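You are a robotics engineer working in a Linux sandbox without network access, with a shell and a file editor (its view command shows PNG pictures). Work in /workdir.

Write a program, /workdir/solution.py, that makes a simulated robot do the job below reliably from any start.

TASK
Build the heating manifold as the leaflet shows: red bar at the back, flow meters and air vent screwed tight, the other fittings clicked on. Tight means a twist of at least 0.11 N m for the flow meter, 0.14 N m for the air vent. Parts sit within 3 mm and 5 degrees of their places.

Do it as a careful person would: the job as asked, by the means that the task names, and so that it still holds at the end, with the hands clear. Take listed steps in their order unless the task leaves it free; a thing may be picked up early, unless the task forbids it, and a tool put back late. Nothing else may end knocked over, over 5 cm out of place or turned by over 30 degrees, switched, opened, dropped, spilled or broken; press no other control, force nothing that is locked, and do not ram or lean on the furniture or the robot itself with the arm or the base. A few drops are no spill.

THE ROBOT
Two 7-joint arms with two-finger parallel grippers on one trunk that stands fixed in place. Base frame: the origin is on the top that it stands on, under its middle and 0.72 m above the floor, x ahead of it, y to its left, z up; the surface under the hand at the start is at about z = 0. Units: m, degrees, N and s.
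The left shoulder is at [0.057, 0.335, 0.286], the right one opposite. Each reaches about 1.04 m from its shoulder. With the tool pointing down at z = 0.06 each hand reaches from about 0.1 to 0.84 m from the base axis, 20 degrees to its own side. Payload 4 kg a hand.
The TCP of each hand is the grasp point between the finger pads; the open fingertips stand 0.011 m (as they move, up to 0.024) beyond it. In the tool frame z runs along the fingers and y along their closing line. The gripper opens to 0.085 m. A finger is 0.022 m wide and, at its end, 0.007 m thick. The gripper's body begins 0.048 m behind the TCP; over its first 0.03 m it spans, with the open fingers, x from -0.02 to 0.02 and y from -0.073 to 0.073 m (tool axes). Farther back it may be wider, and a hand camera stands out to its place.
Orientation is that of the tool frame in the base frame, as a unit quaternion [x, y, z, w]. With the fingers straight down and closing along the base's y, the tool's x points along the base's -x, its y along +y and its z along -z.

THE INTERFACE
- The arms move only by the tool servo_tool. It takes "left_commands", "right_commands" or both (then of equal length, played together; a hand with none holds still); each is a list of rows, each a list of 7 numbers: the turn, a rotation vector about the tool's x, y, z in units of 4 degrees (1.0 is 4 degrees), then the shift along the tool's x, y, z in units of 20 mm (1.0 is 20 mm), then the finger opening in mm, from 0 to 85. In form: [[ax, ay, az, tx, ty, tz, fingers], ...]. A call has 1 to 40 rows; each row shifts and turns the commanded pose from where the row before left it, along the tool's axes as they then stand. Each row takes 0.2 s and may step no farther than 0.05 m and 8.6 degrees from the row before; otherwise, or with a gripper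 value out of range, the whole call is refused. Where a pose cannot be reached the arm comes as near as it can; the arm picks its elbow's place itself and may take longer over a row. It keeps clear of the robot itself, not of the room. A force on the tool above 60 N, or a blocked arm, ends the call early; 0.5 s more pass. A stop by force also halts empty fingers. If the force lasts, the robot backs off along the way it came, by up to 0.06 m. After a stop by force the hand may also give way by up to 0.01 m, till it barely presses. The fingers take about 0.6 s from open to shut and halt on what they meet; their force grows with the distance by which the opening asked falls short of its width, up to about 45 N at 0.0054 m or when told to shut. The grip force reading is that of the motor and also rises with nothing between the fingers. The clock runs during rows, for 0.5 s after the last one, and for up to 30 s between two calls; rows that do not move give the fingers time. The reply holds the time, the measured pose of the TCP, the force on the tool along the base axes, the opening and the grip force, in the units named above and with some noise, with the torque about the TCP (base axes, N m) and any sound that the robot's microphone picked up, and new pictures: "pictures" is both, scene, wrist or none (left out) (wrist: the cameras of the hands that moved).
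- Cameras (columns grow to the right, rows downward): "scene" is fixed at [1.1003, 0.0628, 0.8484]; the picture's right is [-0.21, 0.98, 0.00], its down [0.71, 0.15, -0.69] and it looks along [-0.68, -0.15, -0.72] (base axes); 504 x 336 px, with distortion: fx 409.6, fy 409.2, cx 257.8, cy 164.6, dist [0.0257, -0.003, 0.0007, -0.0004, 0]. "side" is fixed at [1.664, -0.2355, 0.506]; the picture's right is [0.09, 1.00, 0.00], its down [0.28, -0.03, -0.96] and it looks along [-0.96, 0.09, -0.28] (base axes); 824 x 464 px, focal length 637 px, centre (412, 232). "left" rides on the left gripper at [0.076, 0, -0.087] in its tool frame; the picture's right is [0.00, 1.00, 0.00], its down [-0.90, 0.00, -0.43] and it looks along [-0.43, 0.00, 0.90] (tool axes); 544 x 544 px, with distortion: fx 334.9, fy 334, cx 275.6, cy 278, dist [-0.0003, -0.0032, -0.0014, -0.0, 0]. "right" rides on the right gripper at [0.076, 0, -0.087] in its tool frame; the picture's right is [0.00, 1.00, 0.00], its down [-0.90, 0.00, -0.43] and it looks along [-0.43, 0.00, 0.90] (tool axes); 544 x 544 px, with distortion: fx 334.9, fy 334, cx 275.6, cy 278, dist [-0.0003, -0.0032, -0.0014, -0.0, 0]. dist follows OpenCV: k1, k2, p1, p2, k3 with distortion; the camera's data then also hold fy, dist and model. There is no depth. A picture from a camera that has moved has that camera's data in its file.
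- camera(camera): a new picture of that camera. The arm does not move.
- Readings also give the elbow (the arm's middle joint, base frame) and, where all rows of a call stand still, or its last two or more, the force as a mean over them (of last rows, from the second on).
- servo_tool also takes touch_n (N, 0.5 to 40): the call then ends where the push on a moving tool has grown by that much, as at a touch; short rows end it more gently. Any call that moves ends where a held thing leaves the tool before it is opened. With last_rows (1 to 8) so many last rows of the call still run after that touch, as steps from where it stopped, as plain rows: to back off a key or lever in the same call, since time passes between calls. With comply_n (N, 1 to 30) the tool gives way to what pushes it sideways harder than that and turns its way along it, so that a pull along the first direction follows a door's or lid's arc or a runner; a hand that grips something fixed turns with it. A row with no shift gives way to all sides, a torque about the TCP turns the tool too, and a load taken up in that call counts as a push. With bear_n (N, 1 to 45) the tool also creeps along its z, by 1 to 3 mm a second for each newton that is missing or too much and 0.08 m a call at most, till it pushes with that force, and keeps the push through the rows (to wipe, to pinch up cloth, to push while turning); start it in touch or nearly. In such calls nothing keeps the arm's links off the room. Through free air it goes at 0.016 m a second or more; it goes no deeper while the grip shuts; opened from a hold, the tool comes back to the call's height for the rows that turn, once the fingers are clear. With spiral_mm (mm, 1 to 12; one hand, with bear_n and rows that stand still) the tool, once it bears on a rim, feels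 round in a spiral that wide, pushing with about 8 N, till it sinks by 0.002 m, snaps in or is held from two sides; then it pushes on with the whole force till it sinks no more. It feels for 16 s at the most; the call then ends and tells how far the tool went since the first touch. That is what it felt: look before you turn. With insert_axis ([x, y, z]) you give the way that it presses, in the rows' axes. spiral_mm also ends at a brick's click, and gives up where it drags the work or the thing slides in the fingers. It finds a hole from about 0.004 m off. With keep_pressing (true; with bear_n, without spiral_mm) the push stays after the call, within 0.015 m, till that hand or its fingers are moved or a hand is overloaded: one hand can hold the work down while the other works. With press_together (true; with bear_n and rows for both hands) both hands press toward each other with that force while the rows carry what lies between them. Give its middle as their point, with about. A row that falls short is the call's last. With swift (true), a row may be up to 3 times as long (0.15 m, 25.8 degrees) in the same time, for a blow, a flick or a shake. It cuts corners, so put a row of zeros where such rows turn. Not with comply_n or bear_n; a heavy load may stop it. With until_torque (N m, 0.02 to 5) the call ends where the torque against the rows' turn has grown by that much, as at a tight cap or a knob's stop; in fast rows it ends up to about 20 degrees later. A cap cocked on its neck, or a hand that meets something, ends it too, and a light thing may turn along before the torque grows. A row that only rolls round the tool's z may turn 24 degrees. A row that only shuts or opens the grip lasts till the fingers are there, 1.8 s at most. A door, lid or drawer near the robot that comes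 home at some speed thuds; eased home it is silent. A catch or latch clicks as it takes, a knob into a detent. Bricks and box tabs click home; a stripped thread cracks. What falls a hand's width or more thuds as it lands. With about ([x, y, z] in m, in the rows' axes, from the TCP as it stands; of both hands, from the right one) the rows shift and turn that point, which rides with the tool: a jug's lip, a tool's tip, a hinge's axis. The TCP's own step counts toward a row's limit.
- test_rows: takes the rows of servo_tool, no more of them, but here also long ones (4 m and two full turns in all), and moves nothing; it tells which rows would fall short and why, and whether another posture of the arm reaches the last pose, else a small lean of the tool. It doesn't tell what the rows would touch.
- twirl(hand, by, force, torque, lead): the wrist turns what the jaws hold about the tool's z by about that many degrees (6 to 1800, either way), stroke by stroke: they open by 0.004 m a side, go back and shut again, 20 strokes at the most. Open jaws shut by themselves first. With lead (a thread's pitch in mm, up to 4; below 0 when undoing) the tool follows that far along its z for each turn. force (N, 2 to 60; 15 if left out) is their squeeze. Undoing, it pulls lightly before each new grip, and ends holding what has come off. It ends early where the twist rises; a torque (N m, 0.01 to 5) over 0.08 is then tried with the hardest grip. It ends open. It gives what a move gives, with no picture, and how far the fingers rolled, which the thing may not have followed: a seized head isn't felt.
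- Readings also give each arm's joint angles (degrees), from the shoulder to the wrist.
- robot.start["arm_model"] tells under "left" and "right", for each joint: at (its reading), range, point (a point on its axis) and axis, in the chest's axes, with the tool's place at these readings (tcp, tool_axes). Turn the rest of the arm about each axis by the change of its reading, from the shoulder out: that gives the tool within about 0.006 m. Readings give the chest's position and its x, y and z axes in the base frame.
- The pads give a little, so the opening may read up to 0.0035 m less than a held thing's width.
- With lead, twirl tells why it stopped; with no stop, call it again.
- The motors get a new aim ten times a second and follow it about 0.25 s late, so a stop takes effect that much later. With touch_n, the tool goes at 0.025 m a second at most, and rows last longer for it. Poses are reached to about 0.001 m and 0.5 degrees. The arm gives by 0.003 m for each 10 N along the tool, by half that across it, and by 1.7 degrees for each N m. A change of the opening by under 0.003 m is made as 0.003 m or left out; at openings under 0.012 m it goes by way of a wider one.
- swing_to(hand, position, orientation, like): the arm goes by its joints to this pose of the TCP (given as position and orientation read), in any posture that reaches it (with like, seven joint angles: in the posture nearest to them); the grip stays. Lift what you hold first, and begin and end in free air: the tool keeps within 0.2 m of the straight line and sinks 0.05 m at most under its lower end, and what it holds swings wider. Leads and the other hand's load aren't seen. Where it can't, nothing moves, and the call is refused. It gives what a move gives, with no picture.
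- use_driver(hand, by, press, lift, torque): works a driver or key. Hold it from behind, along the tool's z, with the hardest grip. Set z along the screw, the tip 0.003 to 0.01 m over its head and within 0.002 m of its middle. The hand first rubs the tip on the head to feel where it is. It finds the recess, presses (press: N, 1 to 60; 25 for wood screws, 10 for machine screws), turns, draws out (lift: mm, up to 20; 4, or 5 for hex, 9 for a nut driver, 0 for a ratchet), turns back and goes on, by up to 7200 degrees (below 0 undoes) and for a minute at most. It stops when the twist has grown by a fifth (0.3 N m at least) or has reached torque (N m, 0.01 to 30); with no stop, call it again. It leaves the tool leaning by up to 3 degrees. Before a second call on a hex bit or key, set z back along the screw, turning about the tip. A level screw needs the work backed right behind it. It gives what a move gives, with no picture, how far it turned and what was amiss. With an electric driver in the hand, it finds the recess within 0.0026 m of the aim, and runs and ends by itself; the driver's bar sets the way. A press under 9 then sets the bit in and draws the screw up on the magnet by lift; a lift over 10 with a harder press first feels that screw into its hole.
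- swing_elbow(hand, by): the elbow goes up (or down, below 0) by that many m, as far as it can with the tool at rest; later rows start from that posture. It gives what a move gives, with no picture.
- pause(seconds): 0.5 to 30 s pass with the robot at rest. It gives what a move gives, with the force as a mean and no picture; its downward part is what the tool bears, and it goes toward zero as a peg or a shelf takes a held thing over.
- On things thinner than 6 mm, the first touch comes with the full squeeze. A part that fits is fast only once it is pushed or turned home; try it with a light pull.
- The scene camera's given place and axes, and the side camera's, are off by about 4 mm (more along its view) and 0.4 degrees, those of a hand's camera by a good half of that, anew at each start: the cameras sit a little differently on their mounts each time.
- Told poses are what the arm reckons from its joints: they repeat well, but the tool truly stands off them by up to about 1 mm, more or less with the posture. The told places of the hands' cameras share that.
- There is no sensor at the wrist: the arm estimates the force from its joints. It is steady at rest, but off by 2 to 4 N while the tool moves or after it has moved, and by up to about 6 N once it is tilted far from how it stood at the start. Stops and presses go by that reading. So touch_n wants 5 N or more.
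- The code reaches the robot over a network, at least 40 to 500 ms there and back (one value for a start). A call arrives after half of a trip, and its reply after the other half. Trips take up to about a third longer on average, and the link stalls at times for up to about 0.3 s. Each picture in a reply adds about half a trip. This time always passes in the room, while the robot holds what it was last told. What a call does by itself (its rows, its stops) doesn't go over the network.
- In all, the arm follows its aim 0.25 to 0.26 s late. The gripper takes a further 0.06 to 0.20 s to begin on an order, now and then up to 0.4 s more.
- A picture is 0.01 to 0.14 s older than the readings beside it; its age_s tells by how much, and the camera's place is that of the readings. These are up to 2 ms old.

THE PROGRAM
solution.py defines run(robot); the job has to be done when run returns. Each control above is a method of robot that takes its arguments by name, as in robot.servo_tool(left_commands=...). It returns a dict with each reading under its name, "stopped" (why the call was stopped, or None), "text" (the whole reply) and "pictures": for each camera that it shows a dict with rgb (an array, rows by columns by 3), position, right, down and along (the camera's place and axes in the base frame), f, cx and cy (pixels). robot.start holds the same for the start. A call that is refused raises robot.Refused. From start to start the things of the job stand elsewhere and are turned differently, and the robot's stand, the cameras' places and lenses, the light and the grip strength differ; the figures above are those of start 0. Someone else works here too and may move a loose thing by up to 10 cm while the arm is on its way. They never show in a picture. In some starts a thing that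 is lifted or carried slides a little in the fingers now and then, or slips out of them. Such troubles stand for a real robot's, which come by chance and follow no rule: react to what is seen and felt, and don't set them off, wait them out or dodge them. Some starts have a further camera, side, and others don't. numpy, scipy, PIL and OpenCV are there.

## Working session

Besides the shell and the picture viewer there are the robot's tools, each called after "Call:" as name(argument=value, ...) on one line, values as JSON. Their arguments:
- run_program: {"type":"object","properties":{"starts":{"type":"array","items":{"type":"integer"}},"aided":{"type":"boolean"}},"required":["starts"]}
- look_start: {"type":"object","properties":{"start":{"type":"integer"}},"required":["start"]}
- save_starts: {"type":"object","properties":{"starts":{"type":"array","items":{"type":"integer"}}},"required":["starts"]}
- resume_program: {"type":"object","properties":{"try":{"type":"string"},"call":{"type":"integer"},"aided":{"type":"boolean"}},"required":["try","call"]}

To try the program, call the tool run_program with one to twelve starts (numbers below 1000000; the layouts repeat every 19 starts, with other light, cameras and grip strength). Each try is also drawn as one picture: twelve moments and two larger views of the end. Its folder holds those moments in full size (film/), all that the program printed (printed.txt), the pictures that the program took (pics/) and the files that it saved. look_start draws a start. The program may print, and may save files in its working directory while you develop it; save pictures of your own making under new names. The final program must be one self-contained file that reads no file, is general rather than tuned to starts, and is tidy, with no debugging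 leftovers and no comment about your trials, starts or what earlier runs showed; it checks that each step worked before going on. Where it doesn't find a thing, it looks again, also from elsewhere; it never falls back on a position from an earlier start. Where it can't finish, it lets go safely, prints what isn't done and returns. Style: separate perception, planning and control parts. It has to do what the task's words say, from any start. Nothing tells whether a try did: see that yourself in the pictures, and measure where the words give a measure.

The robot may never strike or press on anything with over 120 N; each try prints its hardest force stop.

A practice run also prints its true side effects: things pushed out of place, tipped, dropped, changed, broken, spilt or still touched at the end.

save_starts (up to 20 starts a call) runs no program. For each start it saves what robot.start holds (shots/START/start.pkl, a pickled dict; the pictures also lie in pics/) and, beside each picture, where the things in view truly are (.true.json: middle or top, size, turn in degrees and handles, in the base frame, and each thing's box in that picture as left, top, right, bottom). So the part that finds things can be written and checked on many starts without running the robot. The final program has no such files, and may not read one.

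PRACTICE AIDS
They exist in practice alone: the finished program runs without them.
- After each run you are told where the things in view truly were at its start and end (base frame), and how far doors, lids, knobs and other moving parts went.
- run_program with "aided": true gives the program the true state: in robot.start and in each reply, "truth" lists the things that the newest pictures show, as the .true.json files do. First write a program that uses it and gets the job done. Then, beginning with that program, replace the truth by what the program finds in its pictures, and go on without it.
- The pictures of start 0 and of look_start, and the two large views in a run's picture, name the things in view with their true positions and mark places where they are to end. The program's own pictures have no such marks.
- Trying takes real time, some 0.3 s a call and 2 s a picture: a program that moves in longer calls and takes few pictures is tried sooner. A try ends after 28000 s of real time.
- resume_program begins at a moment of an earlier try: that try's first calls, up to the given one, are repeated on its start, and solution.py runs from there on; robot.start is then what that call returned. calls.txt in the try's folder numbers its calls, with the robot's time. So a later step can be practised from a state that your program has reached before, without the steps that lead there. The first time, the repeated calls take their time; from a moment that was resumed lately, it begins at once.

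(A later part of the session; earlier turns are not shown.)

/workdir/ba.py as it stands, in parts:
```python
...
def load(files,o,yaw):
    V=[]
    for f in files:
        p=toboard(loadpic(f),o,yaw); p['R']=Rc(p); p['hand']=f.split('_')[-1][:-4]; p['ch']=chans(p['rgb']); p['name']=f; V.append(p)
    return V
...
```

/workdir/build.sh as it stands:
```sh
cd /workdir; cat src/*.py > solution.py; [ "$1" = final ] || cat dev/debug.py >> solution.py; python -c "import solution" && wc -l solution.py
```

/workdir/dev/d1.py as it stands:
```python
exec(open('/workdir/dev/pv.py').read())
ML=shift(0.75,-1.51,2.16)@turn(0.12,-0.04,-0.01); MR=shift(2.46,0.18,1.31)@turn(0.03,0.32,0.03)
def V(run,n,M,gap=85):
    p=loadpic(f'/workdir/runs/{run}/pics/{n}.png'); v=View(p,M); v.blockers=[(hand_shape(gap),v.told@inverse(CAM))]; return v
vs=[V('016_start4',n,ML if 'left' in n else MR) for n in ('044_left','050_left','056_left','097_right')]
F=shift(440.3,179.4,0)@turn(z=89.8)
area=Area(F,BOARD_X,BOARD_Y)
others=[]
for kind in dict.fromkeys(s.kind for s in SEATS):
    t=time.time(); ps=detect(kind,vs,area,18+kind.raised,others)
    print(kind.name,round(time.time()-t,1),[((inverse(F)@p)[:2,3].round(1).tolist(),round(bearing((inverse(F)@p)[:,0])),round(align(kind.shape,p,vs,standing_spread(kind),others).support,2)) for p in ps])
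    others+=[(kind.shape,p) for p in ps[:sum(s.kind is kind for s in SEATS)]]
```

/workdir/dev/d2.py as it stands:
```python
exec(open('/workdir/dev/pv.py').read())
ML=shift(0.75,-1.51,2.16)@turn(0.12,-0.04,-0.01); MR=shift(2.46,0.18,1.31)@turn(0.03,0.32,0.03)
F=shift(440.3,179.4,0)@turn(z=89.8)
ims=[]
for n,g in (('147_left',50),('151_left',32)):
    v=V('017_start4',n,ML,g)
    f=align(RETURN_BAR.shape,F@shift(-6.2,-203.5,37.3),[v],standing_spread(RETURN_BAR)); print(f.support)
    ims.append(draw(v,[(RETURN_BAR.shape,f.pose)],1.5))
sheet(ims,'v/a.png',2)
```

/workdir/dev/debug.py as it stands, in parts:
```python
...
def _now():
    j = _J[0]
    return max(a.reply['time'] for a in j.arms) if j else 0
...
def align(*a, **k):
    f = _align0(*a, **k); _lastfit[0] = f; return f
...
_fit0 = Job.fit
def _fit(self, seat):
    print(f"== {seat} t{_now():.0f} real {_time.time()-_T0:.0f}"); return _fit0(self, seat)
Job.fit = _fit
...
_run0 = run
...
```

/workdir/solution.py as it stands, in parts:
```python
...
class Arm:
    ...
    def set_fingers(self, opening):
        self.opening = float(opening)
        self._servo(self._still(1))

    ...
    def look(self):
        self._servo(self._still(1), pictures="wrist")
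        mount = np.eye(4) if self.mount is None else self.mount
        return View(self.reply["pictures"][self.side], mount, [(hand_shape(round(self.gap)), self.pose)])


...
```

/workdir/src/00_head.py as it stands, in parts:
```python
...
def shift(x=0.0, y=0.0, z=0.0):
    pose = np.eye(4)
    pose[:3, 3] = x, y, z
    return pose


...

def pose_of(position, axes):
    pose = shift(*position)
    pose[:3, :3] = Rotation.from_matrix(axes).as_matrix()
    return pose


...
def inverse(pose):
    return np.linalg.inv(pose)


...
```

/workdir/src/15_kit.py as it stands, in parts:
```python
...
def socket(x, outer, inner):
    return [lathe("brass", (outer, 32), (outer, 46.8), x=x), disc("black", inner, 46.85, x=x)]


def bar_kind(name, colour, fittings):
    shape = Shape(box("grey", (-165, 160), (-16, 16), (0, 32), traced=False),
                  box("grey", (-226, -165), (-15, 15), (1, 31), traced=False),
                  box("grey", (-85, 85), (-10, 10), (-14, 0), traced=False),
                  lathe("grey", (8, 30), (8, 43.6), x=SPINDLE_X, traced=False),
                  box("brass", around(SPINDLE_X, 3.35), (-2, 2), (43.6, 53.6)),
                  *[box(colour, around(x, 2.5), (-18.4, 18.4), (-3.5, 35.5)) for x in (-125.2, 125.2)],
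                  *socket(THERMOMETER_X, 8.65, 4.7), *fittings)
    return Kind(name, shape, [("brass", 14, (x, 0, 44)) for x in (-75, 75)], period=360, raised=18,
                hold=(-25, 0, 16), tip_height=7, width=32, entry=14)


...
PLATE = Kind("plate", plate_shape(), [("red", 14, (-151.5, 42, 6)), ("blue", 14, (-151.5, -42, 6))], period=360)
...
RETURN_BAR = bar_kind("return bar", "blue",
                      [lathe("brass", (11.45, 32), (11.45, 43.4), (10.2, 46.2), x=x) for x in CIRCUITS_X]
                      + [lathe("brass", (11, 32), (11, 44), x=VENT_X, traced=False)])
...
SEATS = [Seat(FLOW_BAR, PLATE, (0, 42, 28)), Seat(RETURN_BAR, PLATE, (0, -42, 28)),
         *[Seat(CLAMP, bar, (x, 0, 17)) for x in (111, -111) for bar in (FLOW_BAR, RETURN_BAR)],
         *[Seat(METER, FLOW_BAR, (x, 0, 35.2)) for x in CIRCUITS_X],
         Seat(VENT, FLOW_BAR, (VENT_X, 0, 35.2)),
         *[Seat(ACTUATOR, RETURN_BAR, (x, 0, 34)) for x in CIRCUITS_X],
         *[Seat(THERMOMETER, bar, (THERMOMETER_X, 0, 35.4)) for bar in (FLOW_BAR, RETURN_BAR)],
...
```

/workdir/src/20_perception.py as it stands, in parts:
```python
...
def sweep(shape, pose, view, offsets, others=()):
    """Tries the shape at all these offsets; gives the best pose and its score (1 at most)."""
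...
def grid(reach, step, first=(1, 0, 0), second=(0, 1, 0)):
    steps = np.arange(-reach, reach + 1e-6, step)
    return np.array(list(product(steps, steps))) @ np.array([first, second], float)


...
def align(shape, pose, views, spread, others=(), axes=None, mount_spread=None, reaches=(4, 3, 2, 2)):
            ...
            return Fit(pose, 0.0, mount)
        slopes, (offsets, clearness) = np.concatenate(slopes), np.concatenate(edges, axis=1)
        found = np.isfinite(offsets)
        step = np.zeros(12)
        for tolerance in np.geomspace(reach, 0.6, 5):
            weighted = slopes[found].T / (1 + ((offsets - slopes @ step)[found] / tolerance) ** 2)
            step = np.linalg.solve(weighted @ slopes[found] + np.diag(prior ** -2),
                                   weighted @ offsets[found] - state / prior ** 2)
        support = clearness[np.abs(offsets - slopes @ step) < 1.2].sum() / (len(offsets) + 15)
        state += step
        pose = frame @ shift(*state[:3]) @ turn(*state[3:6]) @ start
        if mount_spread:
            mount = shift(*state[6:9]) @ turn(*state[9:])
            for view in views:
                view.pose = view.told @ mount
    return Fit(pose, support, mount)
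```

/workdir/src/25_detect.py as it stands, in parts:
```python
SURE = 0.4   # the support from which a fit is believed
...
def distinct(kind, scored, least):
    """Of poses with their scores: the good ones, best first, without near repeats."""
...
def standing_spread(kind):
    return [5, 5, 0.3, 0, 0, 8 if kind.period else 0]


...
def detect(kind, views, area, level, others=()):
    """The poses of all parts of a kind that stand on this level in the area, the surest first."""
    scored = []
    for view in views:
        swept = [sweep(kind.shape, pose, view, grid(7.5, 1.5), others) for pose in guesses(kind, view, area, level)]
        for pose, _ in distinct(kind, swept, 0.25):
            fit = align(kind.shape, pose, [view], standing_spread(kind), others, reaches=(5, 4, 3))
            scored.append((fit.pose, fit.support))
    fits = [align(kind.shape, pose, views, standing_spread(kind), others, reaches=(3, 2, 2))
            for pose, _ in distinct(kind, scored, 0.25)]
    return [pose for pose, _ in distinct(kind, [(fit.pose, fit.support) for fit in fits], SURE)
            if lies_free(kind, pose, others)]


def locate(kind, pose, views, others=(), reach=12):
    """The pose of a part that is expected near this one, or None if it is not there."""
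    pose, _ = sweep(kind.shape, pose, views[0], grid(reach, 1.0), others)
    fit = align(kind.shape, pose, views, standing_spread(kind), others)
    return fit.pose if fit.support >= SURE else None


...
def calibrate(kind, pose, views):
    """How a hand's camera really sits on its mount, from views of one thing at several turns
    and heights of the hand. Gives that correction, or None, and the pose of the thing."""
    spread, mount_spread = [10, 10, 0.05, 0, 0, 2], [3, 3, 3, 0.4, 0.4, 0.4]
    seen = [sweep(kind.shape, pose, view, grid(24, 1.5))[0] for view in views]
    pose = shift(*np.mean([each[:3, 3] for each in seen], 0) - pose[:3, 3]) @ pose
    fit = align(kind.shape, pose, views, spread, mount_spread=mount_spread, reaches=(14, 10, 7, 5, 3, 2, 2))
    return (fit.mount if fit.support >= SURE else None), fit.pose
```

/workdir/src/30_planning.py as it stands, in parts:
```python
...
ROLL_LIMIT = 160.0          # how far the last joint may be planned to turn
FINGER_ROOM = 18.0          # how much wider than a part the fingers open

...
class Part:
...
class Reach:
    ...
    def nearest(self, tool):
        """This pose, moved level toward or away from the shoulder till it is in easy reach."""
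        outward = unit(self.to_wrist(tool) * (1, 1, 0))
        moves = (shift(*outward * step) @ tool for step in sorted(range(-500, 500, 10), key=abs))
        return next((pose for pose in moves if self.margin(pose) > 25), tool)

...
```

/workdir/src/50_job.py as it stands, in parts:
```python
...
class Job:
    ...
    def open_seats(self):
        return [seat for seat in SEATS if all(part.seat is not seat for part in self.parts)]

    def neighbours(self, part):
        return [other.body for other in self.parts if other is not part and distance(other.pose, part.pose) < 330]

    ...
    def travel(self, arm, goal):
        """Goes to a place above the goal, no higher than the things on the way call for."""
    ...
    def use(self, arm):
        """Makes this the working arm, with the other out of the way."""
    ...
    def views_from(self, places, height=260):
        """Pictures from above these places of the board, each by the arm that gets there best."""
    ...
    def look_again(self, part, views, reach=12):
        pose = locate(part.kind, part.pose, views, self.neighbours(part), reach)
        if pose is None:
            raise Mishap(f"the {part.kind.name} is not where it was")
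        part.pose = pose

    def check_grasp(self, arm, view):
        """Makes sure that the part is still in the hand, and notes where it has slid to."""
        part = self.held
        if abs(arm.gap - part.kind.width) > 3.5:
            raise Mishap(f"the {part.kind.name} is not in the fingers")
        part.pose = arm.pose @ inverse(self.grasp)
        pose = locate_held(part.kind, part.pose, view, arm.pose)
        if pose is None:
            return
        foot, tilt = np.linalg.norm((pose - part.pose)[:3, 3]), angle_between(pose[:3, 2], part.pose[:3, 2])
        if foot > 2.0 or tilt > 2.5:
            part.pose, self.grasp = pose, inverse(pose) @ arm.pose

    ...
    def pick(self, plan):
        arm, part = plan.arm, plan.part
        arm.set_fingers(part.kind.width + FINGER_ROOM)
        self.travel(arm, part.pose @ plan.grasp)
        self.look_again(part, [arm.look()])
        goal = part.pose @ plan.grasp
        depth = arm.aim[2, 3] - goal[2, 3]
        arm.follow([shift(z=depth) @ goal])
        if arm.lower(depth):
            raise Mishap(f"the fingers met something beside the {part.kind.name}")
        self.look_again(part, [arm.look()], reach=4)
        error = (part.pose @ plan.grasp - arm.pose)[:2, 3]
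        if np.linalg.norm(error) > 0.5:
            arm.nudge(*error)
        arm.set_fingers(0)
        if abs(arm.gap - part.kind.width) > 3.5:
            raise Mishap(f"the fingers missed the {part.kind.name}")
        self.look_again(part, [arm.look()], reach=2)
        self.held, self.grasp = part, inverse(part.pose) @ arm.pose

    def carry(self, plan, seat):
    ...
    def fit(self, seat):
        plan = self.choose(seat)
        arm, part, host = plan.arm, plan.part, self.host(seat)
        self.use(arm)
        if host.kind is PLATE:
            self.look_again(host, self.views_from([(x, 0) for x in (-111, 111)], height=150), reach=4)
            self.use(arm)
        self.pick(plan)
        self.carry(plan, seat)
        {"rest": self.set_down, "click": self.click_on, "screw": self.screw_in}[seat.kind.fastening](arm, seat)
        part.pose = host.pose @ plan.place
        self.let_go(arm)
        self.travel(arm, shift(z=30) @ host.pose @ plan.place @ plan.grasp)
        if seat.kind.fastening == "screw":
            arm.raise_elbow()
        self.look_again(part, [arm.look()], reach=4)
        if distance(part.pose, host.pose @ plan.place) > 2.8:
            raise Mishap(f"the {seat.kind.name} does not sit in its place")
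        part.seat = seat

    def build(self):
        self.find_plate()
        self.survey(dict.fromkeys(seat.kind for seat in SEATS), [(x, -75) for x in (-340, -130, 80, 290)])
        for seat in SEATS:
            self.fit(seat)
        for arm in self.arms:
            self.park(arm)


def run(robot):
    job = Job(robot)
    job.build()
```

View /workdir/v/a.png

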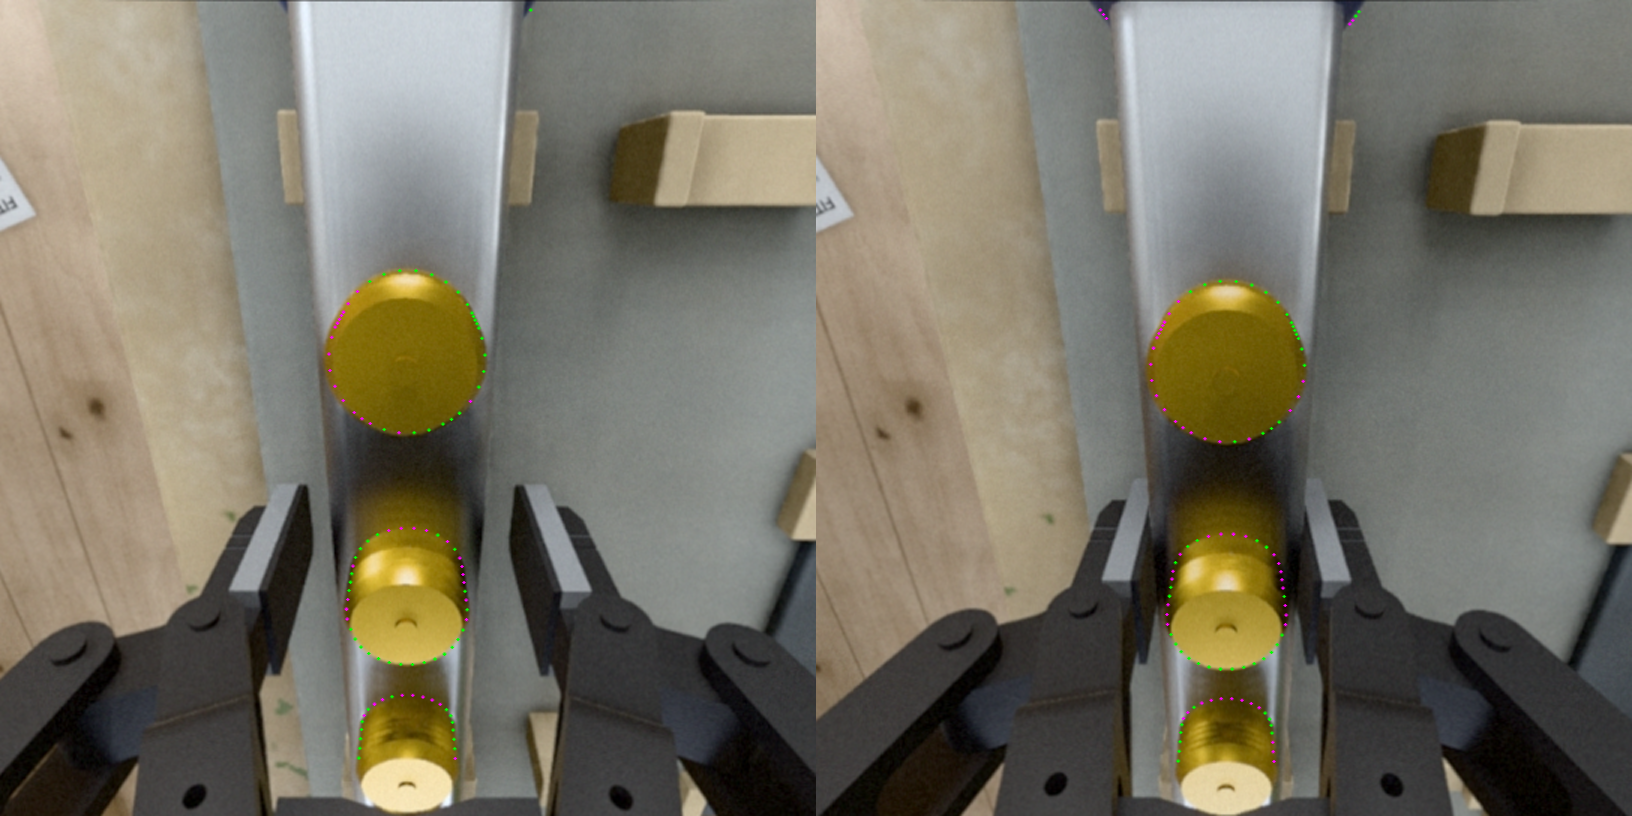

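```bash
cd /workdir && python - <<'E'
def sub(p,a,b,n=1):
    s=open(p).read(); assert a in s,(p,a); open(p,'w').write(s.replace(a,b))
sub('src/15_kit.py','(outer, 32), (outer, 46.8)','(outer, 26), (outer, 46.8)')
sub('src/15_kit.py','(11.45, 32), (11.45, 43.4)','(11.45, 26), (11.45, 43.4)')
sub('src/15_kit.py','tip_height=7, width=32','tip_height=10, width=32')
sub('src/15_kit.py','hold=(-25, 0, 16)','hold=(-25, 0, 20)')
sub('src/30_planning.py','FINGER_ROOM = 18.0 ','FINGER_ROOM = 16.0 ')
sub('src/20_perception.py',"""        support = clearness[np.abs(offsets - slopes @ step) < 1.2].sum() / (len(offsets) + 15)
""","""        pixels_per_mm = np.linalg.norm(slopes[:, :3], axis=1)
        close = np.abs(offsets - slopes @ step) < np.maximum(1.2, 0.6 * pixels_per_mm)
        support = clearness[close].sum() / (len(offsets) + 15)
""")
sub('src/25_detect.py',"""    return [pose for pose, _ in distinct(kind, [(fit.pose, fit.support) for fit in fits], SURE)
""","""    return [at_height(pose, level) for pose, _ in distinct(kind, [(fit.pose, fit.support) for fit in fits], SURE)
""")
sub('src/25_detect.py',"""    pose, _ = sweep(kind.shape, pose, views[0], grid(reach, 1.0), others)
    fit = align(kind.shape, pose, views, standing_spread(kind), others)
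    return fit.pose if fit.support >= SURE else None""","""    start, _ = sweep(kind.shape, pose, views[0], grid(reach, 1.0), others)
    fit = align(kind.shape, start, views, standing_spread(kind), others)
    return at_height(fit.pose, pose[2, 3]) if fit.support >= SURE else None""")
sub('src/25_detect.py',"else None), fit.pose","else None), at_height(fit.pose, pose[2, 3])")
sub('src/00_head.py',"def pose_of(","""def at_height(pose, z):
    return shift(z=z - pose[2, 3]) @ pose


def pose_of(""")
sub('src/50_job.py',"""            self.look_again(host, self.views_from([(x, 0) for x in (-111, 111)], height=150), reach=4)
            self.use(arm)
""","""            self.measure_saddles(plan)
""")
sub('src/50_job.py',"""    def check_grasp(""","""    def measure_saddles(self, plan):
        \"\"\"Locates the plate from where the bar is to go: the bar will hide the saddles.\"\"\"
        arm, plate, views = plan.arm, self.parts[0], []
        tool = at_height(plate.pose @ plan.place @ plan.grasp, 160)
        arm.set_fingers(85)
        for along in (-90, 70):
            self.travel(arm, arm.reach.nearest(shift(*along * plate.pose[:3, 0]) @ tool))
            views.append(arm.look())
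        self.look_again(plate, views, reach=4)

    def check_grasp(""")
sub('src/50_job.py',"""        self.look_again(part, [arm.look()], reach=2)
        self.held, self.grasp = part, inverse(part.pose) @ arm.pose
""","""        pose = locate(part.kind, part.pose, [arm.look()], self.neighbours(part), reach=2)
        part.pose = part.pose if pose is None else pose
        self.held, self.grasp = part, inverse(part.pose) @ arm.pose
""")
sub('src/50_job.py',"""        for seat in SEATS:
            self.fit(seat)""","""        self.assemble()

    def assemble(self):
        for seat in self.open_seats():
            self.fit(seat)""")
sub('dev/debug.py',"""    print(f"== {seat} t{_now():.0f} real {_time.time()-_T0:.0f}"); return _fit0(self, seat)""",
"""    print(f"== {seat} t{_now():.1f} real {_time.time()-_T0:.0f}")
    _pickle.dump(dict(frame=self.frame.tolist(), parts=[(p.kind.name, p.pose.tolist(), SEATS.index(p.seat) if p.seat else None) for p in self.parts],
        arms=[(None if a.mount is None else a.mount.tolist(), a.parked, a.aim.tolist(), a.opening) for a in self.arms]), open(f'state_{_now():.1f}.pkl', 'wb'))
    return _fit0(self, seat)""")
sub('dev/debug.py',"""def run(robot):
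    try: _run0(robot)""","""_STATE = None
def _resume(self):
    kinds = {s.kind.name: s.kind for s in SEATS}; kinds['plate'] = PLATE
    self.frame = np.array(_STATE['frame'])
    self.parts = [Part(kinds[n], np.array(p), None if i is None else SEATS[i]) for n, p, i in _STATE['parts']]
    for a, (m, parked, aim, opening) in zip(self.arms, _STATE['arms']):
        a.mount = None if m is None else np.array(m); a.parked = parked; a.aim = np.array(aim); a.opening = opening
    self.assemble()
def run(robot):
    if _STATE: Job.build = _resume
    try: _run0(robot)""")
E
cat > dev/resume.py <<'E'
"""usage: resume.py RUN TIME -> appends the state at that time to solution.py, prints the call number"""
import sys,glob,pickle,os
run=glob.glob(f'/workdir/runs/{int(sys.argv[1]):03d}_*')[0]; t=float(sys.argv[2])
fs=glob.glob(run+'/**/state_*.pkl',recursive=True)
f=min(fs,key=lambda f:abs(float(os.path.basename(f)[6:-4])-t)); t=float(os.path.basename(f)[6:-4])
calls=[l.split() for l in open(run+'/calls.txt') if l[0].isdigit()]
c=min(calls,key=lambda c:abs(float(c[1])-t))
os.system('sh /workdir/build.sh')
open('/workdir/solution.py','a').write(f"\n_STATE = {pickle.load(open(f,'rb'))!r}\n")
print(run.replace('/workdir/',''),'call',c,'state',t)
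E
python dev/d2.py; python dev/d1.py | sed 's/np.float..//g'; sh build.sh
```

```text
0.48655152490627596
0.3863146575016251
flow bar 1.3 [([-6.0, -132.0], 0, (0.74)), ([-6.1, -131.9], -180, (0.6))]
return bar 1.2 [([-6.2, -203.9], 0, (0.67)), ([-6.4, -203.9], -180, (0.51))]
bar clamp 0.5 [([-424.8, -120.8], 0, (0.91)), ([-376.7, -120.7], -180, (0.87)), ([-328.7, -120.8], 0, (0.85)), ([-280.5, -120.6], 0, (0.72))]
flow meter 0.3 [([211.4, 36.3], 0, (0.81)), ([335.2, 36.6], 0, (0.77)), ([211.5, -31.7], 0, (0.75)), ([273.4, 36.4], 0, (0.72))]
air vent 0.4 [([273.2, -31.5], 0, (0.61))]
valve actuator 0.3 [([-351.1, 36.4], 0, (0.89)), ([-351.1, -38.6], 0, (0.89)), ([-276.0, -38.6], 0, (0.69)), ([-276.1, 36.5], 0, (0.68))]
dial thermometer 0.5 [([215.9, -128.9], 0, (0.67)), ([295.9, -129.0], 0, (0.62))]
red valve handle 1.3 [([-295.8, -201.0], 0, (0.64))]
blue valve handle 1.2 [([-376.0, -201.0], 1, (0.7))]
1200 solution.py
```

Call:
run_program(starts=[4,2], aided=true)

```text
start 4: the program ran to its end; ended at 242 s after 114 calls; force stops 0; side effects: loop manifold return is still touched; picture: runs/018_start4/film.png
truly, at the start (base frame, m): flow bar middle [0.573, 0.14, 0.056], turned 90.0 degrees; return bar middle [0.645, 0.14, 0.056], turned 90.0 degrees; bar clamp middle [0.56, -0.1, 0.031], turned 90.0 degrees; bar clamp middle [0.56, -0.148, 0.031], turned 90.0 degrees; bar clamp middle [0.56, -0.196, 0.031], turned 90.0 degrees; bar clamp middle [0.56, -0.244, 0.031], turned 90.0 degrees; flow meter middle [0.405, 0.39, 0.052], turned 90.0 degrees; valve actuator middle [0.403, -0.095, 0.044], turned 90.0 degrees; flow meter middle [0.405, 0.452, 0.052], turned 90.0 degrees; valve actuator middle [0.403, -0.17, 0.044], turned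 90.0 degrees; flow meter middle [0.405, 0.514, 0.052], turned 90.0 degrees; valve actuator middle [0.478, -0.095, 0.044], turned 90.0 degrees; flow meter middle [0.473, 0.39, 0.052], turned 90.0 degrees; valve actuator middle [0.478, -0.17, 0.044], turned 90.0 degrees; dial thermometer middle [0.57, 0.395, 0.033], turned 90.0 degrees; red valve handle middle [0.64, -0.115, 0.028], turned 90.0 degrees
truly, at the end (base frame, m): flow bar middle [0.403, 0.14, 0.066], turned 90.0 degrees; return bar middle [0.488, 0.141, 0.066], turned 90.0 degrees; bar clamp middle [0.56, -0.1, 0.031], turned 90.0 degrees; bar clamp middle [0.56, -0.148, 0.031], turned 90.0 degrees; bar clamp middle [0.56, -0.196, 0.031], turned 90.0 degrees; bar clamp middle [0.56, -0.244, 0.031], turned 90.0 degrees; flow meter middle [0.405, 0.39, 0.052], turned 90.0 degrees; valve actuator middle [0.403, -0.095, 0.044], turned 90.0 degrees; flow meter middle [0.405, 0.452, 0.052], turned 90.0 degrees; valve actuator middle [0.403, -0.17, 0.044], turned 90.0 degrees; flow meter middle [0.405, 0.514, 0.052], turned 90.0 degrees; valve actuator middle [0.478, -0.095, 0.044], turned 90.0 degrees; flow meter middle [0.473, 0.39, 0.052], turned 90.0 degrees; valve actuator middle [0.478, -0.17, 0.044], turned 90.0 degrees; dial thermometer middle [0.57, 0.395, 0.033], turned 90.0 degrees; red valve handle middle [0.64, -0.115, 0.028], turned 90.0 degrees
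9  2 46 66] 
  HELD return bar (-4.5,-45.9,66.1|-0.1|0.1,-0.3) d[-0.6 -0.1  0.2] rot[ 0.  -0.1  0.1] err[-1.4  0.9  2.2] tilt 1 s0.58
    l t234 5r  (-28.0,-46.4,96.2|-0.5|-1.2,-0.4) F[ 1.4  0.7 -1.4] g31.9 q[22 36 -1 99  2 46 66] 
    l t236 13r touch_n (-28.3,-46.1,89.9|-0.5|-1.3,-0.5) F[ 0.4  1.  -2.9] g31.9 q[ 22  36  -1 100   2  45  65] stopped in row 7 (left hand): TOUCH; 
    l t241 2r bear_n,spiral_mm,insert_axis (-31.9,-46.9,79.4|-0.2|-5.8,-0.0) F[-0.3  0.9 -2.5] g31.9 q[28 38  2 98  6 46 60] the left tool went since the first touch: [0.0009, -0.0035, -0.0102] | stopped in row 2 (left hand): it sank and bears again, or is held from two sides; the commanded pose is now the measured one
!! MISHAP the return bar did not go down into its saddles t241
Traceback (most recent call last):
  File "solution.py", line 1198, in run
    try: _run0(robot)
         ~~~~~^^^^^^^
  File "solution.py", line 1110, in run
    job.build()
    ~~~~~~~~~^^
  File "solution.py", line 1099, in build
    self.assemble()
    ~~~~~~~~~~~~~^^
  File "solution.py", line 1103, in assemble
    self.fit(seat)
    ~~~~~~~~^^^^^^
  File "solution.py", line 1172, in _fit
    return _fit0(self, seat)
  File "solution.py", line 1085, in fit
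    {"rest": self.set_down, "click": self.click_on, "screw": self.screw_in}[seat.kind.fastening](arm, seat)
    ~~~~~~~~~~~~~~~~~~~~~~~~~~~~~~~~~~~~~~~~~~~~~~~~~~~~~~~~~~~~~~~~~~~~~~~~~~~~~~~~~~~~~~~~~~~~^^^^^^^^^^^
  File "solution.py", line 1047, in set_down
    raise Mishap(f"the {seat.kind.name} did not go down into its saddles")
<run_path>.Mishap: the return bar did not go down into its saddles

END t241 real 308 open ['return bar at x = 0 mm on the plate', 'bar clamp at x = 111 mm on the flow bar', 'bar clamp at x = 111 mm on the return bar', 'bar clamp at x = -111 mm on the flow bar', 'bar clamp at x = -111 mm on the return bar', 'flow meter at x = -75 mm on the flow bar', 'flow meter at x = -25 mm on the flow bar', 'flow meter at x = 25 mm on the flow bar', 'flow meter at x = 75 mm on the flow bar', 'air vent at x = 145 mm on the flow bar', 'valve actuator at x = -75 mm on the return bar', 'valve actuator at x = -25 mm on the return bar', 'valve actuator at x = 25 mm on the return bar', 'valve actuator at x = 75 mm on the return bar', 'dial thermometer at x = -150 mm on the flow bar', 'dial thermometer at x = -150 mm on the return bar', 'red valve handle at x = -192 mm on the flow bar', 'blue valve handle at x = -192 mm on the return bar']

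start 2: the program ran to its end; ended at 332 s after 171 calls; force stops 0; side effects: none; picture: runs/018_start2/film.png
truly, at the start (base frame, m): flow bar middle [0.518, 0.009, 0.056], turned 135.0 degrees; return bar middle [0.569, 0.06, 0.056], turned 135.0 degrees; bar clamp middle [0.679, -0.17, 0.031], turned 135.0 degrees; bar clamp middle [0.713, -0.204, 0.031], turned 135.0 degrees; bar clamp middle [0.747, -0.238, 0.031], turned 135.0 degrees; bar clamp middle [0.781, -0.272, 0.031], turned 135.0 degrees; flow meter middle [0.223, 0.067, 0.052], turned 135.0 degrees; valve actuator middle [0.564, -0.277, 0.044], turned 135.0 degrees; flow meter middle [0.179, 0.111, 0.052], turned 135.0 degrees; valve actuator middle [0.617, -0.33, 0.044], turned 135.0 degrees; flow meter middle [0.135, 0.155, 0.052], turned 135.0 degrees; valve actuator middle [0.617, -0.224, 0.044], turned 135.0 degrees; flow meter middle [0.271, 0.115, 0.052], turned 135.0 degrees; valve actuator middle [0.67, -0.277, 0.044], turned 135.0 degrees; dial thermometer middle [0.336, 0.187, 0.033], turned 135.0 degrees; red valve handle middle [0.746, -0.124, 0.028], turned 135.0 degrees
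truly, at the end (base frame, m): flow bar middle [0.398, -0.111, 0.066], turned 135.0 degrees; return bar middle [0.458, -0.052, 0.066], turned 135.0 degrees; bar clamp middle [0.679, -0.17, 0.031], turned 135.0 degrees; bar clamp middle [0.296, -0.009, 0.076], turned 135.0 degrees; bar clamp middle [0.747, -0.238, 0.031], turned 135.0 degrees; bar clamp middle [0.356, 0.05, 0.076], turned -45.0 degrees; flow meter middle [0.223, 0.067, 0.052], turned 135.0 degrees; valve actuator middle [0.564, -0.277, 0.044], turned 135.0 degrees; flow meter middle [0.179, 0.111, 0.052], turned 135.0 degrees; valve actuator middle [0.617, -0.33, 0.044], turned 135.0 degrees; flow meter middle [0.135, 0.155, 0.052], turned 135.0 degrees; valve actuator middle [0.617, -0.224, 0.044], turned 135.0 degrees; flow meter middle [0.271, 0.115, 0.052], turned 135.0 degrees; valve actuator middle [0.67, -0.277, 0.044], turned 135.0 degrees; dial thermometer middle [0.336, 0.187, 0.033], turned 135.0 degrees; red valve handle middle [0.746, -0.124, 0.028], turned 135.0 degrees
.6 19.1] g48.0 q[ 10  55 -61  96  43  55  53] heard: snap
    r t326 4r  (104.2,-34.3,91.0|-179.7|-12.2,-0.1) F[0.5 3.4 9. ] g48.0 q[ 10  55 -61  96  43  55  53] 
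    r t328 3r  (104.2,-34.3,91.0|-179.7|-12.3,-0.1) F[1.1 2.  4.8] g48.0 q[ 10  55 -61  96  43  55  53] 
    r t329 1r  (104.2,-34.4,90.9|-179.7|-12.3,-0.1) F[-1.1 -0.1  0.1] g60.1 q[ 10  55 -61  96  43  55  53] 
    r t330 4r  (102.4,-34.8,122.1|-179.7|-12.3,-0.1) F[-1.  -0.9 -2.5] g60.1 q[  8  53 -64  95  40  59  55] 
    r t332 2r  (103.7,-34.4,121.8|-179.6|-12.3,-0.1) F[-1.3 -0.9 -2. ] g60.1 q[  9  53 -64  95  40  59  54] 
    r t332 1r pictures (103.7,-34.3,121.8|-179.6|-12.3,-0.1) F[-1.4 -0.7 -2.2] g60.1 q[  8  53 -64  95  40  59  54] 
  LOC bar clamp (108.5,-33.1,62.5|0.4|-0.0,0.0) d[ 1.2  0.4 -0.5] s0.77 err[-0.1  1.2 -0.3] tilt 0
== bar clamp at x = -111 mm on the flow bar t332.3 real 499
!! MISHAP no bar clamp can be reached t332
Traceback (most recent call last):
  File "solution.py", line 1198, in run
    try: _run0(robot)
         ~~~~~^^^^^^^
  File "solution.py", line 1110, in run
    job.build()
    ~~~~~~~~~^^
  File "solution.py", line 1099, in build
    self.assemble()
    ~~~~~~~~~~~~~^^
  File "solution.py", line 1103, in assemble
    self.fit(seat)
    ~~~~~~~~^^^^^^
  File "solution.py", line 1172, in _fit
    return _fit0(self, seat)
  File "solution.py", line 1078, in fit
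    plan = self.choose(seat)
  File "solution.py", line 1176, in _ch
    p = _ch0(self, *a); print(f"  PLAN {p.arm.side} part{_f(p.part.pose)} tool{_f(p.part.pose @ p.grasp)} place yaw {bearing(p.place[:,0]):.0f} cost {p.cost:.0f}"); return p
  File "solution.py", line 994, in choose
    raise Mishap(f"no {kind.name} can be reached")
<run_path>.Mishap: no bar clamp can be reached

END t332 real 499 open ['bar clamp at x = -111 mm on the flow bar', 'bar clamp at x = -111 mm on the return bar', 'flow meter at x = -75 mm on the flow bar', 'flow meter at x = -25 mm on the flow bar', 'flow meter at x = 25 mm on the flow bar', 'flow meter at x = 75 mm on the flow bar', 'air vent at x = 145 mm on the flow bar', 'valve actuator at x = -75 mm on the return bar', 'valve actuator at x = -25 mm on the return bar', 'valve actuator at x = 25 mm on the return bar', 'valve actuator at x = 75 mm on the return bar', 'dial thermometer at x = -150 mm on the flow bar', 'dial thermometer at x = -150 mm on the return bar', 'red valve handle at x = -192 mm on the flow bar', 'blue valve handle at x = -192 mm on the return bar']
```

```bash
cd /workdir; sed -n '/== flow bar/,/MISHAP/p' runs/018_start4/printed.txt | cut -c1-190 | grep -v "1r pictures" ; ls -la --time-style=full-iso runs/018_start4 runs/018_start2 | head -40
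```

```text
== flow bar at x = 0 mm on the plate t128.3 real 130
  PLAN left part(-6.1,-132.0,36.0|0.0|-0.0,0.0) tool(-31.1,-132.0,69.3|0.0|-0.0,0.0) place yaw 0 cost 20
    r t135 2r  (-349.6,-89.4,259.7|-180.0|-0.1,0.2) F[ 0.4 -0.1  0.1] g85.1 q[ 33  28  23  80 -11  74  80] 
    r t141 29r  (-782.7,55.7,384.6|120.7|-0.3,0.2) F[ 0.1 -1.2  0.4] g85.1 q[ -8  18  47  76 -13  92  84] 
    r t142 2r  (-782.7,53.4,384.6|120.3|0.5,-0.1) F[0.6 0.  0. ] g85.1 q[ -8  18  47  76 -12  92  83] 
    l t147 20r  (200.1,-89.7,260.5|179.8|-0.2,-0.1) F[-0.1 -0.9 -0.2] g85.1 q[ 22  28  43  85 -19  75 -66] 
    l t148 1r  (200.1,-89.7,260.5|179.8|-0.2,-0.1) F[-0.1 -0.9 -0.3] g85.1 q[ 22  28  43  85 -19  75 -66] 
    l t154 27r  (-123.7,36.9,166.1|0.3|-0.2,-0.2) F[-0.6 -1.8  0. ] g85.1 q[ 35  27  -5 100   3  54  49] 
    l t155 2r  (-121.9,36.3,163.5|-0.2|0.2,0.0) F[-1.1 -1.3  0.3] g85.1 q[ 34  27  -6 101   3  53  50] 
    l t158 9r  (38.1,36.0,159.8|-0.2|0.3,0.0) F[-0.7 -0.3 -0.8] g85.1 q[ 14  19  -5 115   2  47  71] 
  LOC plate (-6.0,-4.4,18.1|-0.1|-0.0,-0.0) d[2.  1.1 0.1] s0.82
    l t161 1r  (37.8,36.0,159.6|-0.2|0.2,0.0) F[-0.5 -0.4 -0.8] g48.4 q[ 14  19  -4 115   2  47  71] 
    l t163 11r  (-31.6,-132.0,116.6|-0.2|0.2,-0.1) F[1.  0.1 1. ] g48.4 q[18 42 -2 81  2 57 70] 
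  LOC flow bar (-6.1,-132.0,36.3|-0.2|-0.0,0.0) d[ 0.  -0.   0.3] s0.77 err[0.7 0.9 0.3] tilt 0
    l t166 2r  (-31.4,-131.9,116.7|-0.2|0.2,0.0) F[1.  0.1 0.9] g48.4 q[18 42 -2 81  2 57 70] 
    l t168 11r touch_n (-31.3,-132.0,68.2|-0.2|0.2,0.0) F[-0.7 -1.5  0.1] g48.4 q[18 46 -3 84  2 50 69] 
  LOC flow bar (-6.1,-132.0,36.4|-0.2|-0.0,0.0) d[ 0.  -0.   0.4] s0.75 err[0.7 0.9 0.4] tilt 0
    l t171 1r  (-31.4,-132.2,68.5|-0.5|0.2,-0.0) F[-0.3 -0.6  0.4] g31.9 q[18 46 -3 84  2 50 70] 
  LOC flow bar (-6.2,-132.1,36.4|-0.1|-0.0,0.0) d[-0.1 -0.   0.4] s0.76 err[0.7 0.8 0.4] tilt 0
    l t174 6r  (-31.3,-131.9,141.3|-0.5|0.2,-0.0) F[-0.   0.8 -6.5] g31.9 q[18 40 -2 80  1 60 70] 
    l t175 2r  (-30.9,-132.1,143.8|0.0|0.2,0.0) F[ 0.5  1.5 -6.2] g31.9 q[18 40 -2 80  1 60 70] 
    l t178 10r  (-31.0,37.3,143.7|-0.5|0.2,-0.0) F[-0.3 -0.  -6.8] g31.9 q[ 24  23  -4 112   2  45  61] 
  HELD flow bar (-5.6,37.4,111.5|-0.2|0.1,-0.1) d[-0.1  0.2 -0.5] rot[-0.1  0.1  0.1] err[0.8 1.3 0.6] tilt 0 s0.77
    l t180 2r  (-30.9,37.1,143.5|-0.5|0.2,-0.0) F[-0.2 -0.  -6.7] g31.9 q[ 24  23  -4 112   2  45  61] 
    l t181 2r  (-31.0,37.1,143.5|-0.5|0.2,-0.0) F[-0.2 -0.1 -6.9] g31.9 q[ 24  23  -4 112   2  45  61] 
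    l t184 11r touch_n (-30.9,37.2,98.9|-0.5|0.2,-0.0) F[ 0.4  0.1 -5.4] g31.9 q[ 25  28  -4 115   3  38  60] 
  HELD flow bar (-5.9,37.3,67.3|-0.2|0.1,-0.1) d[ 0.2  0.2 -0.6] rot[-0.1  0.1  0.1] err[0.5 1.3 0.3] tilt 0 s0.79
    l t187 5r  (-31.5,37.6,96.8|-0.5|0.2,-0.0) F[ 1.  -0.6 -5.7] g31.9 q[ 25  28  -4 115   3  37  60] 
    l t190 13r touch_n (-31.7,37.6,78.6|-0.5|0.2,-0.1) F[-0.8 -0.3 -3.7] g31.9 q[ 26  30  -2 116   2  34  61] stopped in row 13 (left hand): TOUCH; 
    l t191 1r  (-31.7,37.5,78.8|-0.5|0.2,-0.0) F[-0.9 -0.5  1.1] g44.4 q[ 26  30  -2 116   2  34  61] 
    l t193 5r  (-31.7,37.1,126.8|-0.5|0.2,-0.0) F[-0.1 -1.7 -0.3] g44.4 q[ 25  25  -3 113   2  42  61] 
    l t194 2r  (-30.6,37.8,126.4|0.1|0.2,-0.1) F[-0.1 -1.4 -0.3] g44.4 q[ 25  25  -3 113   2  42  61] 
  LOC flow bar (-6.2,37.9,46.5|-0.3|-0.0,-0.0) d[-0.2  0.2  0.5] s0.79 err[0.1 0.8 0.5] tilt 0
== return bar at x = 0 mm on the plate t194.6 real 209
  PLAN left part(-6.4,-203.9,36.0|0.0|-0.0,0.0) tool(-31.4,-203.9,69.3|0.0|-0.0,0.0) place yaw 0 cost 7
    l t196 1r  (-30.5,37.4,126.5|0.0|0.2,-0.1) F[ 0.5 -0.7 -0.6] g84.7 q[ 25  25  -3 113   2  42  61] 
    l t197 2r  (-30.7,37.2,131.0|0.0|0.2,-0.1) F[ 0.4 -0.3 -1.2] g84.7 q[ 25  24  -3 112   2  43  61] 
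    l t199 8r  (-121.5,-46.4,159.7|0.0|0.2,-0.1) F[0.2 0.  0.8] g84.7 q[30 34 -3 87  2 59 56] 
    l t203 10r  (39.3,-46.8,159.4|0.0|0.2,-0.1) F[ 0.4 -0.2  1.4] g84.7 q[ 13  27  -2 100   1  52  75] 
  LOC plate (-6.0,-4.4,18.1|0.0|-0.0,-0.0) d[0.  0.  0.1] s0.77
    l t205 1r  (38.9,-46.9,159.3|0.0|0.2,-0.1) F[ 0.4 -0.1  1.2] g48.8 q[ 13  27  -2 100   1  53  75] 
    l t208 10r  (-31.8,-204.4,116.1|0.1|0.2,-0.1) F[ 0.3  0.1 -0.6] g48.8 q[16 51 -2 63  2 66 72] 
  LOC return bar (-5.9,-204.2,36.7|-0.1|-0.0,0.0) d[ 0.6 -0.3  0.7] s0.65 err[0.7 0.7 0.7] tilt 0
    l t210 2r  (-31.1,-205.2,116.3|0.1|0.2,-0.1) F[ 0.5  0.3 -0.6] g48.8 q[16 51 -2 63  2 66 72] 
    l t211 2r  (-30.7,-203.8,117.4|-0.5|-0.3,-0.3) F[ 0.4  0.4 -0.4] g48.8 q[16 51 -2 63  2 67 72] 
    l t214 11r touch_n (-30.9,-203.5,69.1|-0.5|-0.3,-0.3) F[-0.1 -0.7  2.5] g48.8 q[17 54 -1 66  1 61 73] 
  LOC return bar (-5.4,-204.3,36.5|-0.2|-0.0,0.0) d[ 0.5 -0.1  0.5] s0.40 err[1.2 0.7 0.5] tilt 0
    l t216 3r  (-30.4,-204.4,69.5|-0.5|-0.3,-0.3) F[-0.2 -0.5  2.3] g48.8 q[17 54 -1 65  1 61 73] 
    l t218 1r  (-30.4,-204.3,69.6|-0.5|-0.3,-0.3) F[-0.2  0.1  2.9] g31.9 q[17 54 -1 66  1 61 73] 
  LOC return bar (-5.6,-204.0,36.5|-0.3|-0.0,0.0) d[-0.2  0.3  0.5] s0.37 err[1.1 1.  0.5] tilt 0
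    l t221 7r  (-30.2,-204.2,144.3|-0.3|-0.3,0.0) F[ 0.  -0.5 -6.2] g31.9 q[17 49 -1 61  1 70 73] 
    l t223 9r  (-29.7,-45.9,143.5|-0.5|-0.5,-0.5) F[-1.7 -0.8 -5.2] g31.9 q[21 31 -3 96  2 53 66] 
  HELD return bar (-7.1,-45.6,111.7|-0.1|1.0,-0.1) d[ 2.7  0.3 -1.3] rot[ 0.   1.2 -0.1] err[-0.7  1.3  1.3] tilt 0 s0.57
    l t226 2r  (-28.7,-46.2,144.8|-0.3|-1.7,-0.6) F[-0.9 -0.5 -5.2] g31.9 q[22 32 -2 96  3 54 65] 
    l t227 2r  (-28.7,-46.2,144.9|-0.5|-1.7,-0.6) F[-1.  -0.5 -5.3] g31.9 q[22 31 -2 96  3 54 65] 
    l t231 11r touch_n (-28.0,-46.4,98.2|-0.3|-1.3,-0.6) F[ 1.5  0.4 -2.9] g31.9 q[22 36 -1 99  2 46 66] 
  HELD return bar (-4.5,-45.9,66.1|-0.1|0.1,-0.3) d[-0.6 -0.1  0.2] rot[ 0.  -0.1  0.1] err[-1.4  0.9  2.2] tilt 1 s0.58
    l t234 5r  (-28.0,-46.4,96.2|-0.5|-1.2,-0.4) F[ 1.4  0.7 -1.4] g31.9 q[22 36 -1 99  2 46 66] 
    l t236 13r touch_n (-28.3,-46.1,89.9|-0.5|-1.3,-0.5) F[ 0.4  1.  -2.9] g31.9 q[ 22  36  -1 100   2  45  65] stopped in row 7 (left hand): TOUCH; 
    l t241 2r bear_n,spiral_mm,insert_axis (-31.9,-46.9,79.4|-0.2|-5.8,-0.0) F[-0.3  0.9 -2.5] g31.9 q[28 38  2 98  6 46 60] the left tool went since the first touch: [0.0009, -0.0035, -0.01
!! MISHAP the return bar did not go down into its saddles t241
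runs/018_start2:
total 1792
drwxr-xr-x  4 agent agent    4096 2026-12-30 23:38:22.201558278 +0000 .
drwxr-xr-x 20 agent agent    4096 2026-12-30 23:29:41.497536315 +0000 ..
-rw-r--r--  1 agent agent    3781 1970-01-01 00:00:00.000000000 +0000 calls.txt
drwxr-xr-x  2 agent agent    4096 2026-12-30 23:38:22.185558277 +0000 film
-rw-r--r--  1 agent agent 1679886 1970-01-01 00:00:00.000000000 +0000 film.png
drwxr-xr-x  2 agent agent    4096 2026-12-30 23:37:59.445534818 +0000 pics
-rw-r--r--  1 agent agent   25344 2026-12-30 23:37:59.485557320 +0000 printed.txt
-rw-r--r--  1 agent agent   57025 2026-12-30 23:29:39.471822309 +0000 solution.py
-rw-r--r--  1 agent agent    4227 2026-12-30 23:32:05.000540939 +0000 state_130.8.pkl
-rw-r--r--  1 agent agent    4228 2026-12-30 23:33:14.228374765 +0000 state_182.9.pkl
-rw-r--r--  1 agent agent    4229 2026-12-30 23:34:26.777973716 +0000 state_227.0.pkl
-rw-r--r--  1 agent agent    4230 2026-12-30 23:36:17.711384762 +0000 state_275.2.pkl
-rw-r--r--  1 agent agent    4231 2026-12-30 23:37:59.478552931 +0000 state_332.3.pkl

runs/018_start4:
total 1716
drwxr-xr-x  4 agent agent    4096 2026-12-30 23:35:59.653552265 +0000 .
drwxr-xr-x 20 agent agent    4096 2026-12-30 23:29:41.497536315 +0000 ..
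-rw-r--r--  1 agent agent    2469 1970-01-01 00:00:00.000000000 +0000 calls.txt
drwxr-xr-x  2 agent agent    4096 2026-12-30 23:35:59.641552265 +0000 film
-rw-r--r--  1 agent agent 1638286 1970-01-01 00:00:00.000000000 +0000 film.png
drwxr-xr-x  2 agent agent    4096 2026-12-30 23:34:12.185790389 +0000 pics
-rw-r--r--  1 agent agent   16820 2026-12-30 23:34:50.686742987 +0000 printed.txt
-rw-r--r--  1 agent agent   57025 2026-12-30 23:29:41.506352534 +0000 solution.py
-rw-r--r--  1 agent agent    4396 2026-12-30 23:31:52.388699438 +0000 state_128.3.pkl
-rw-r--r--  1 agent agent    4397 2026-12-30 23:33:11.621130670 +0000 state_194.6.pkl
```

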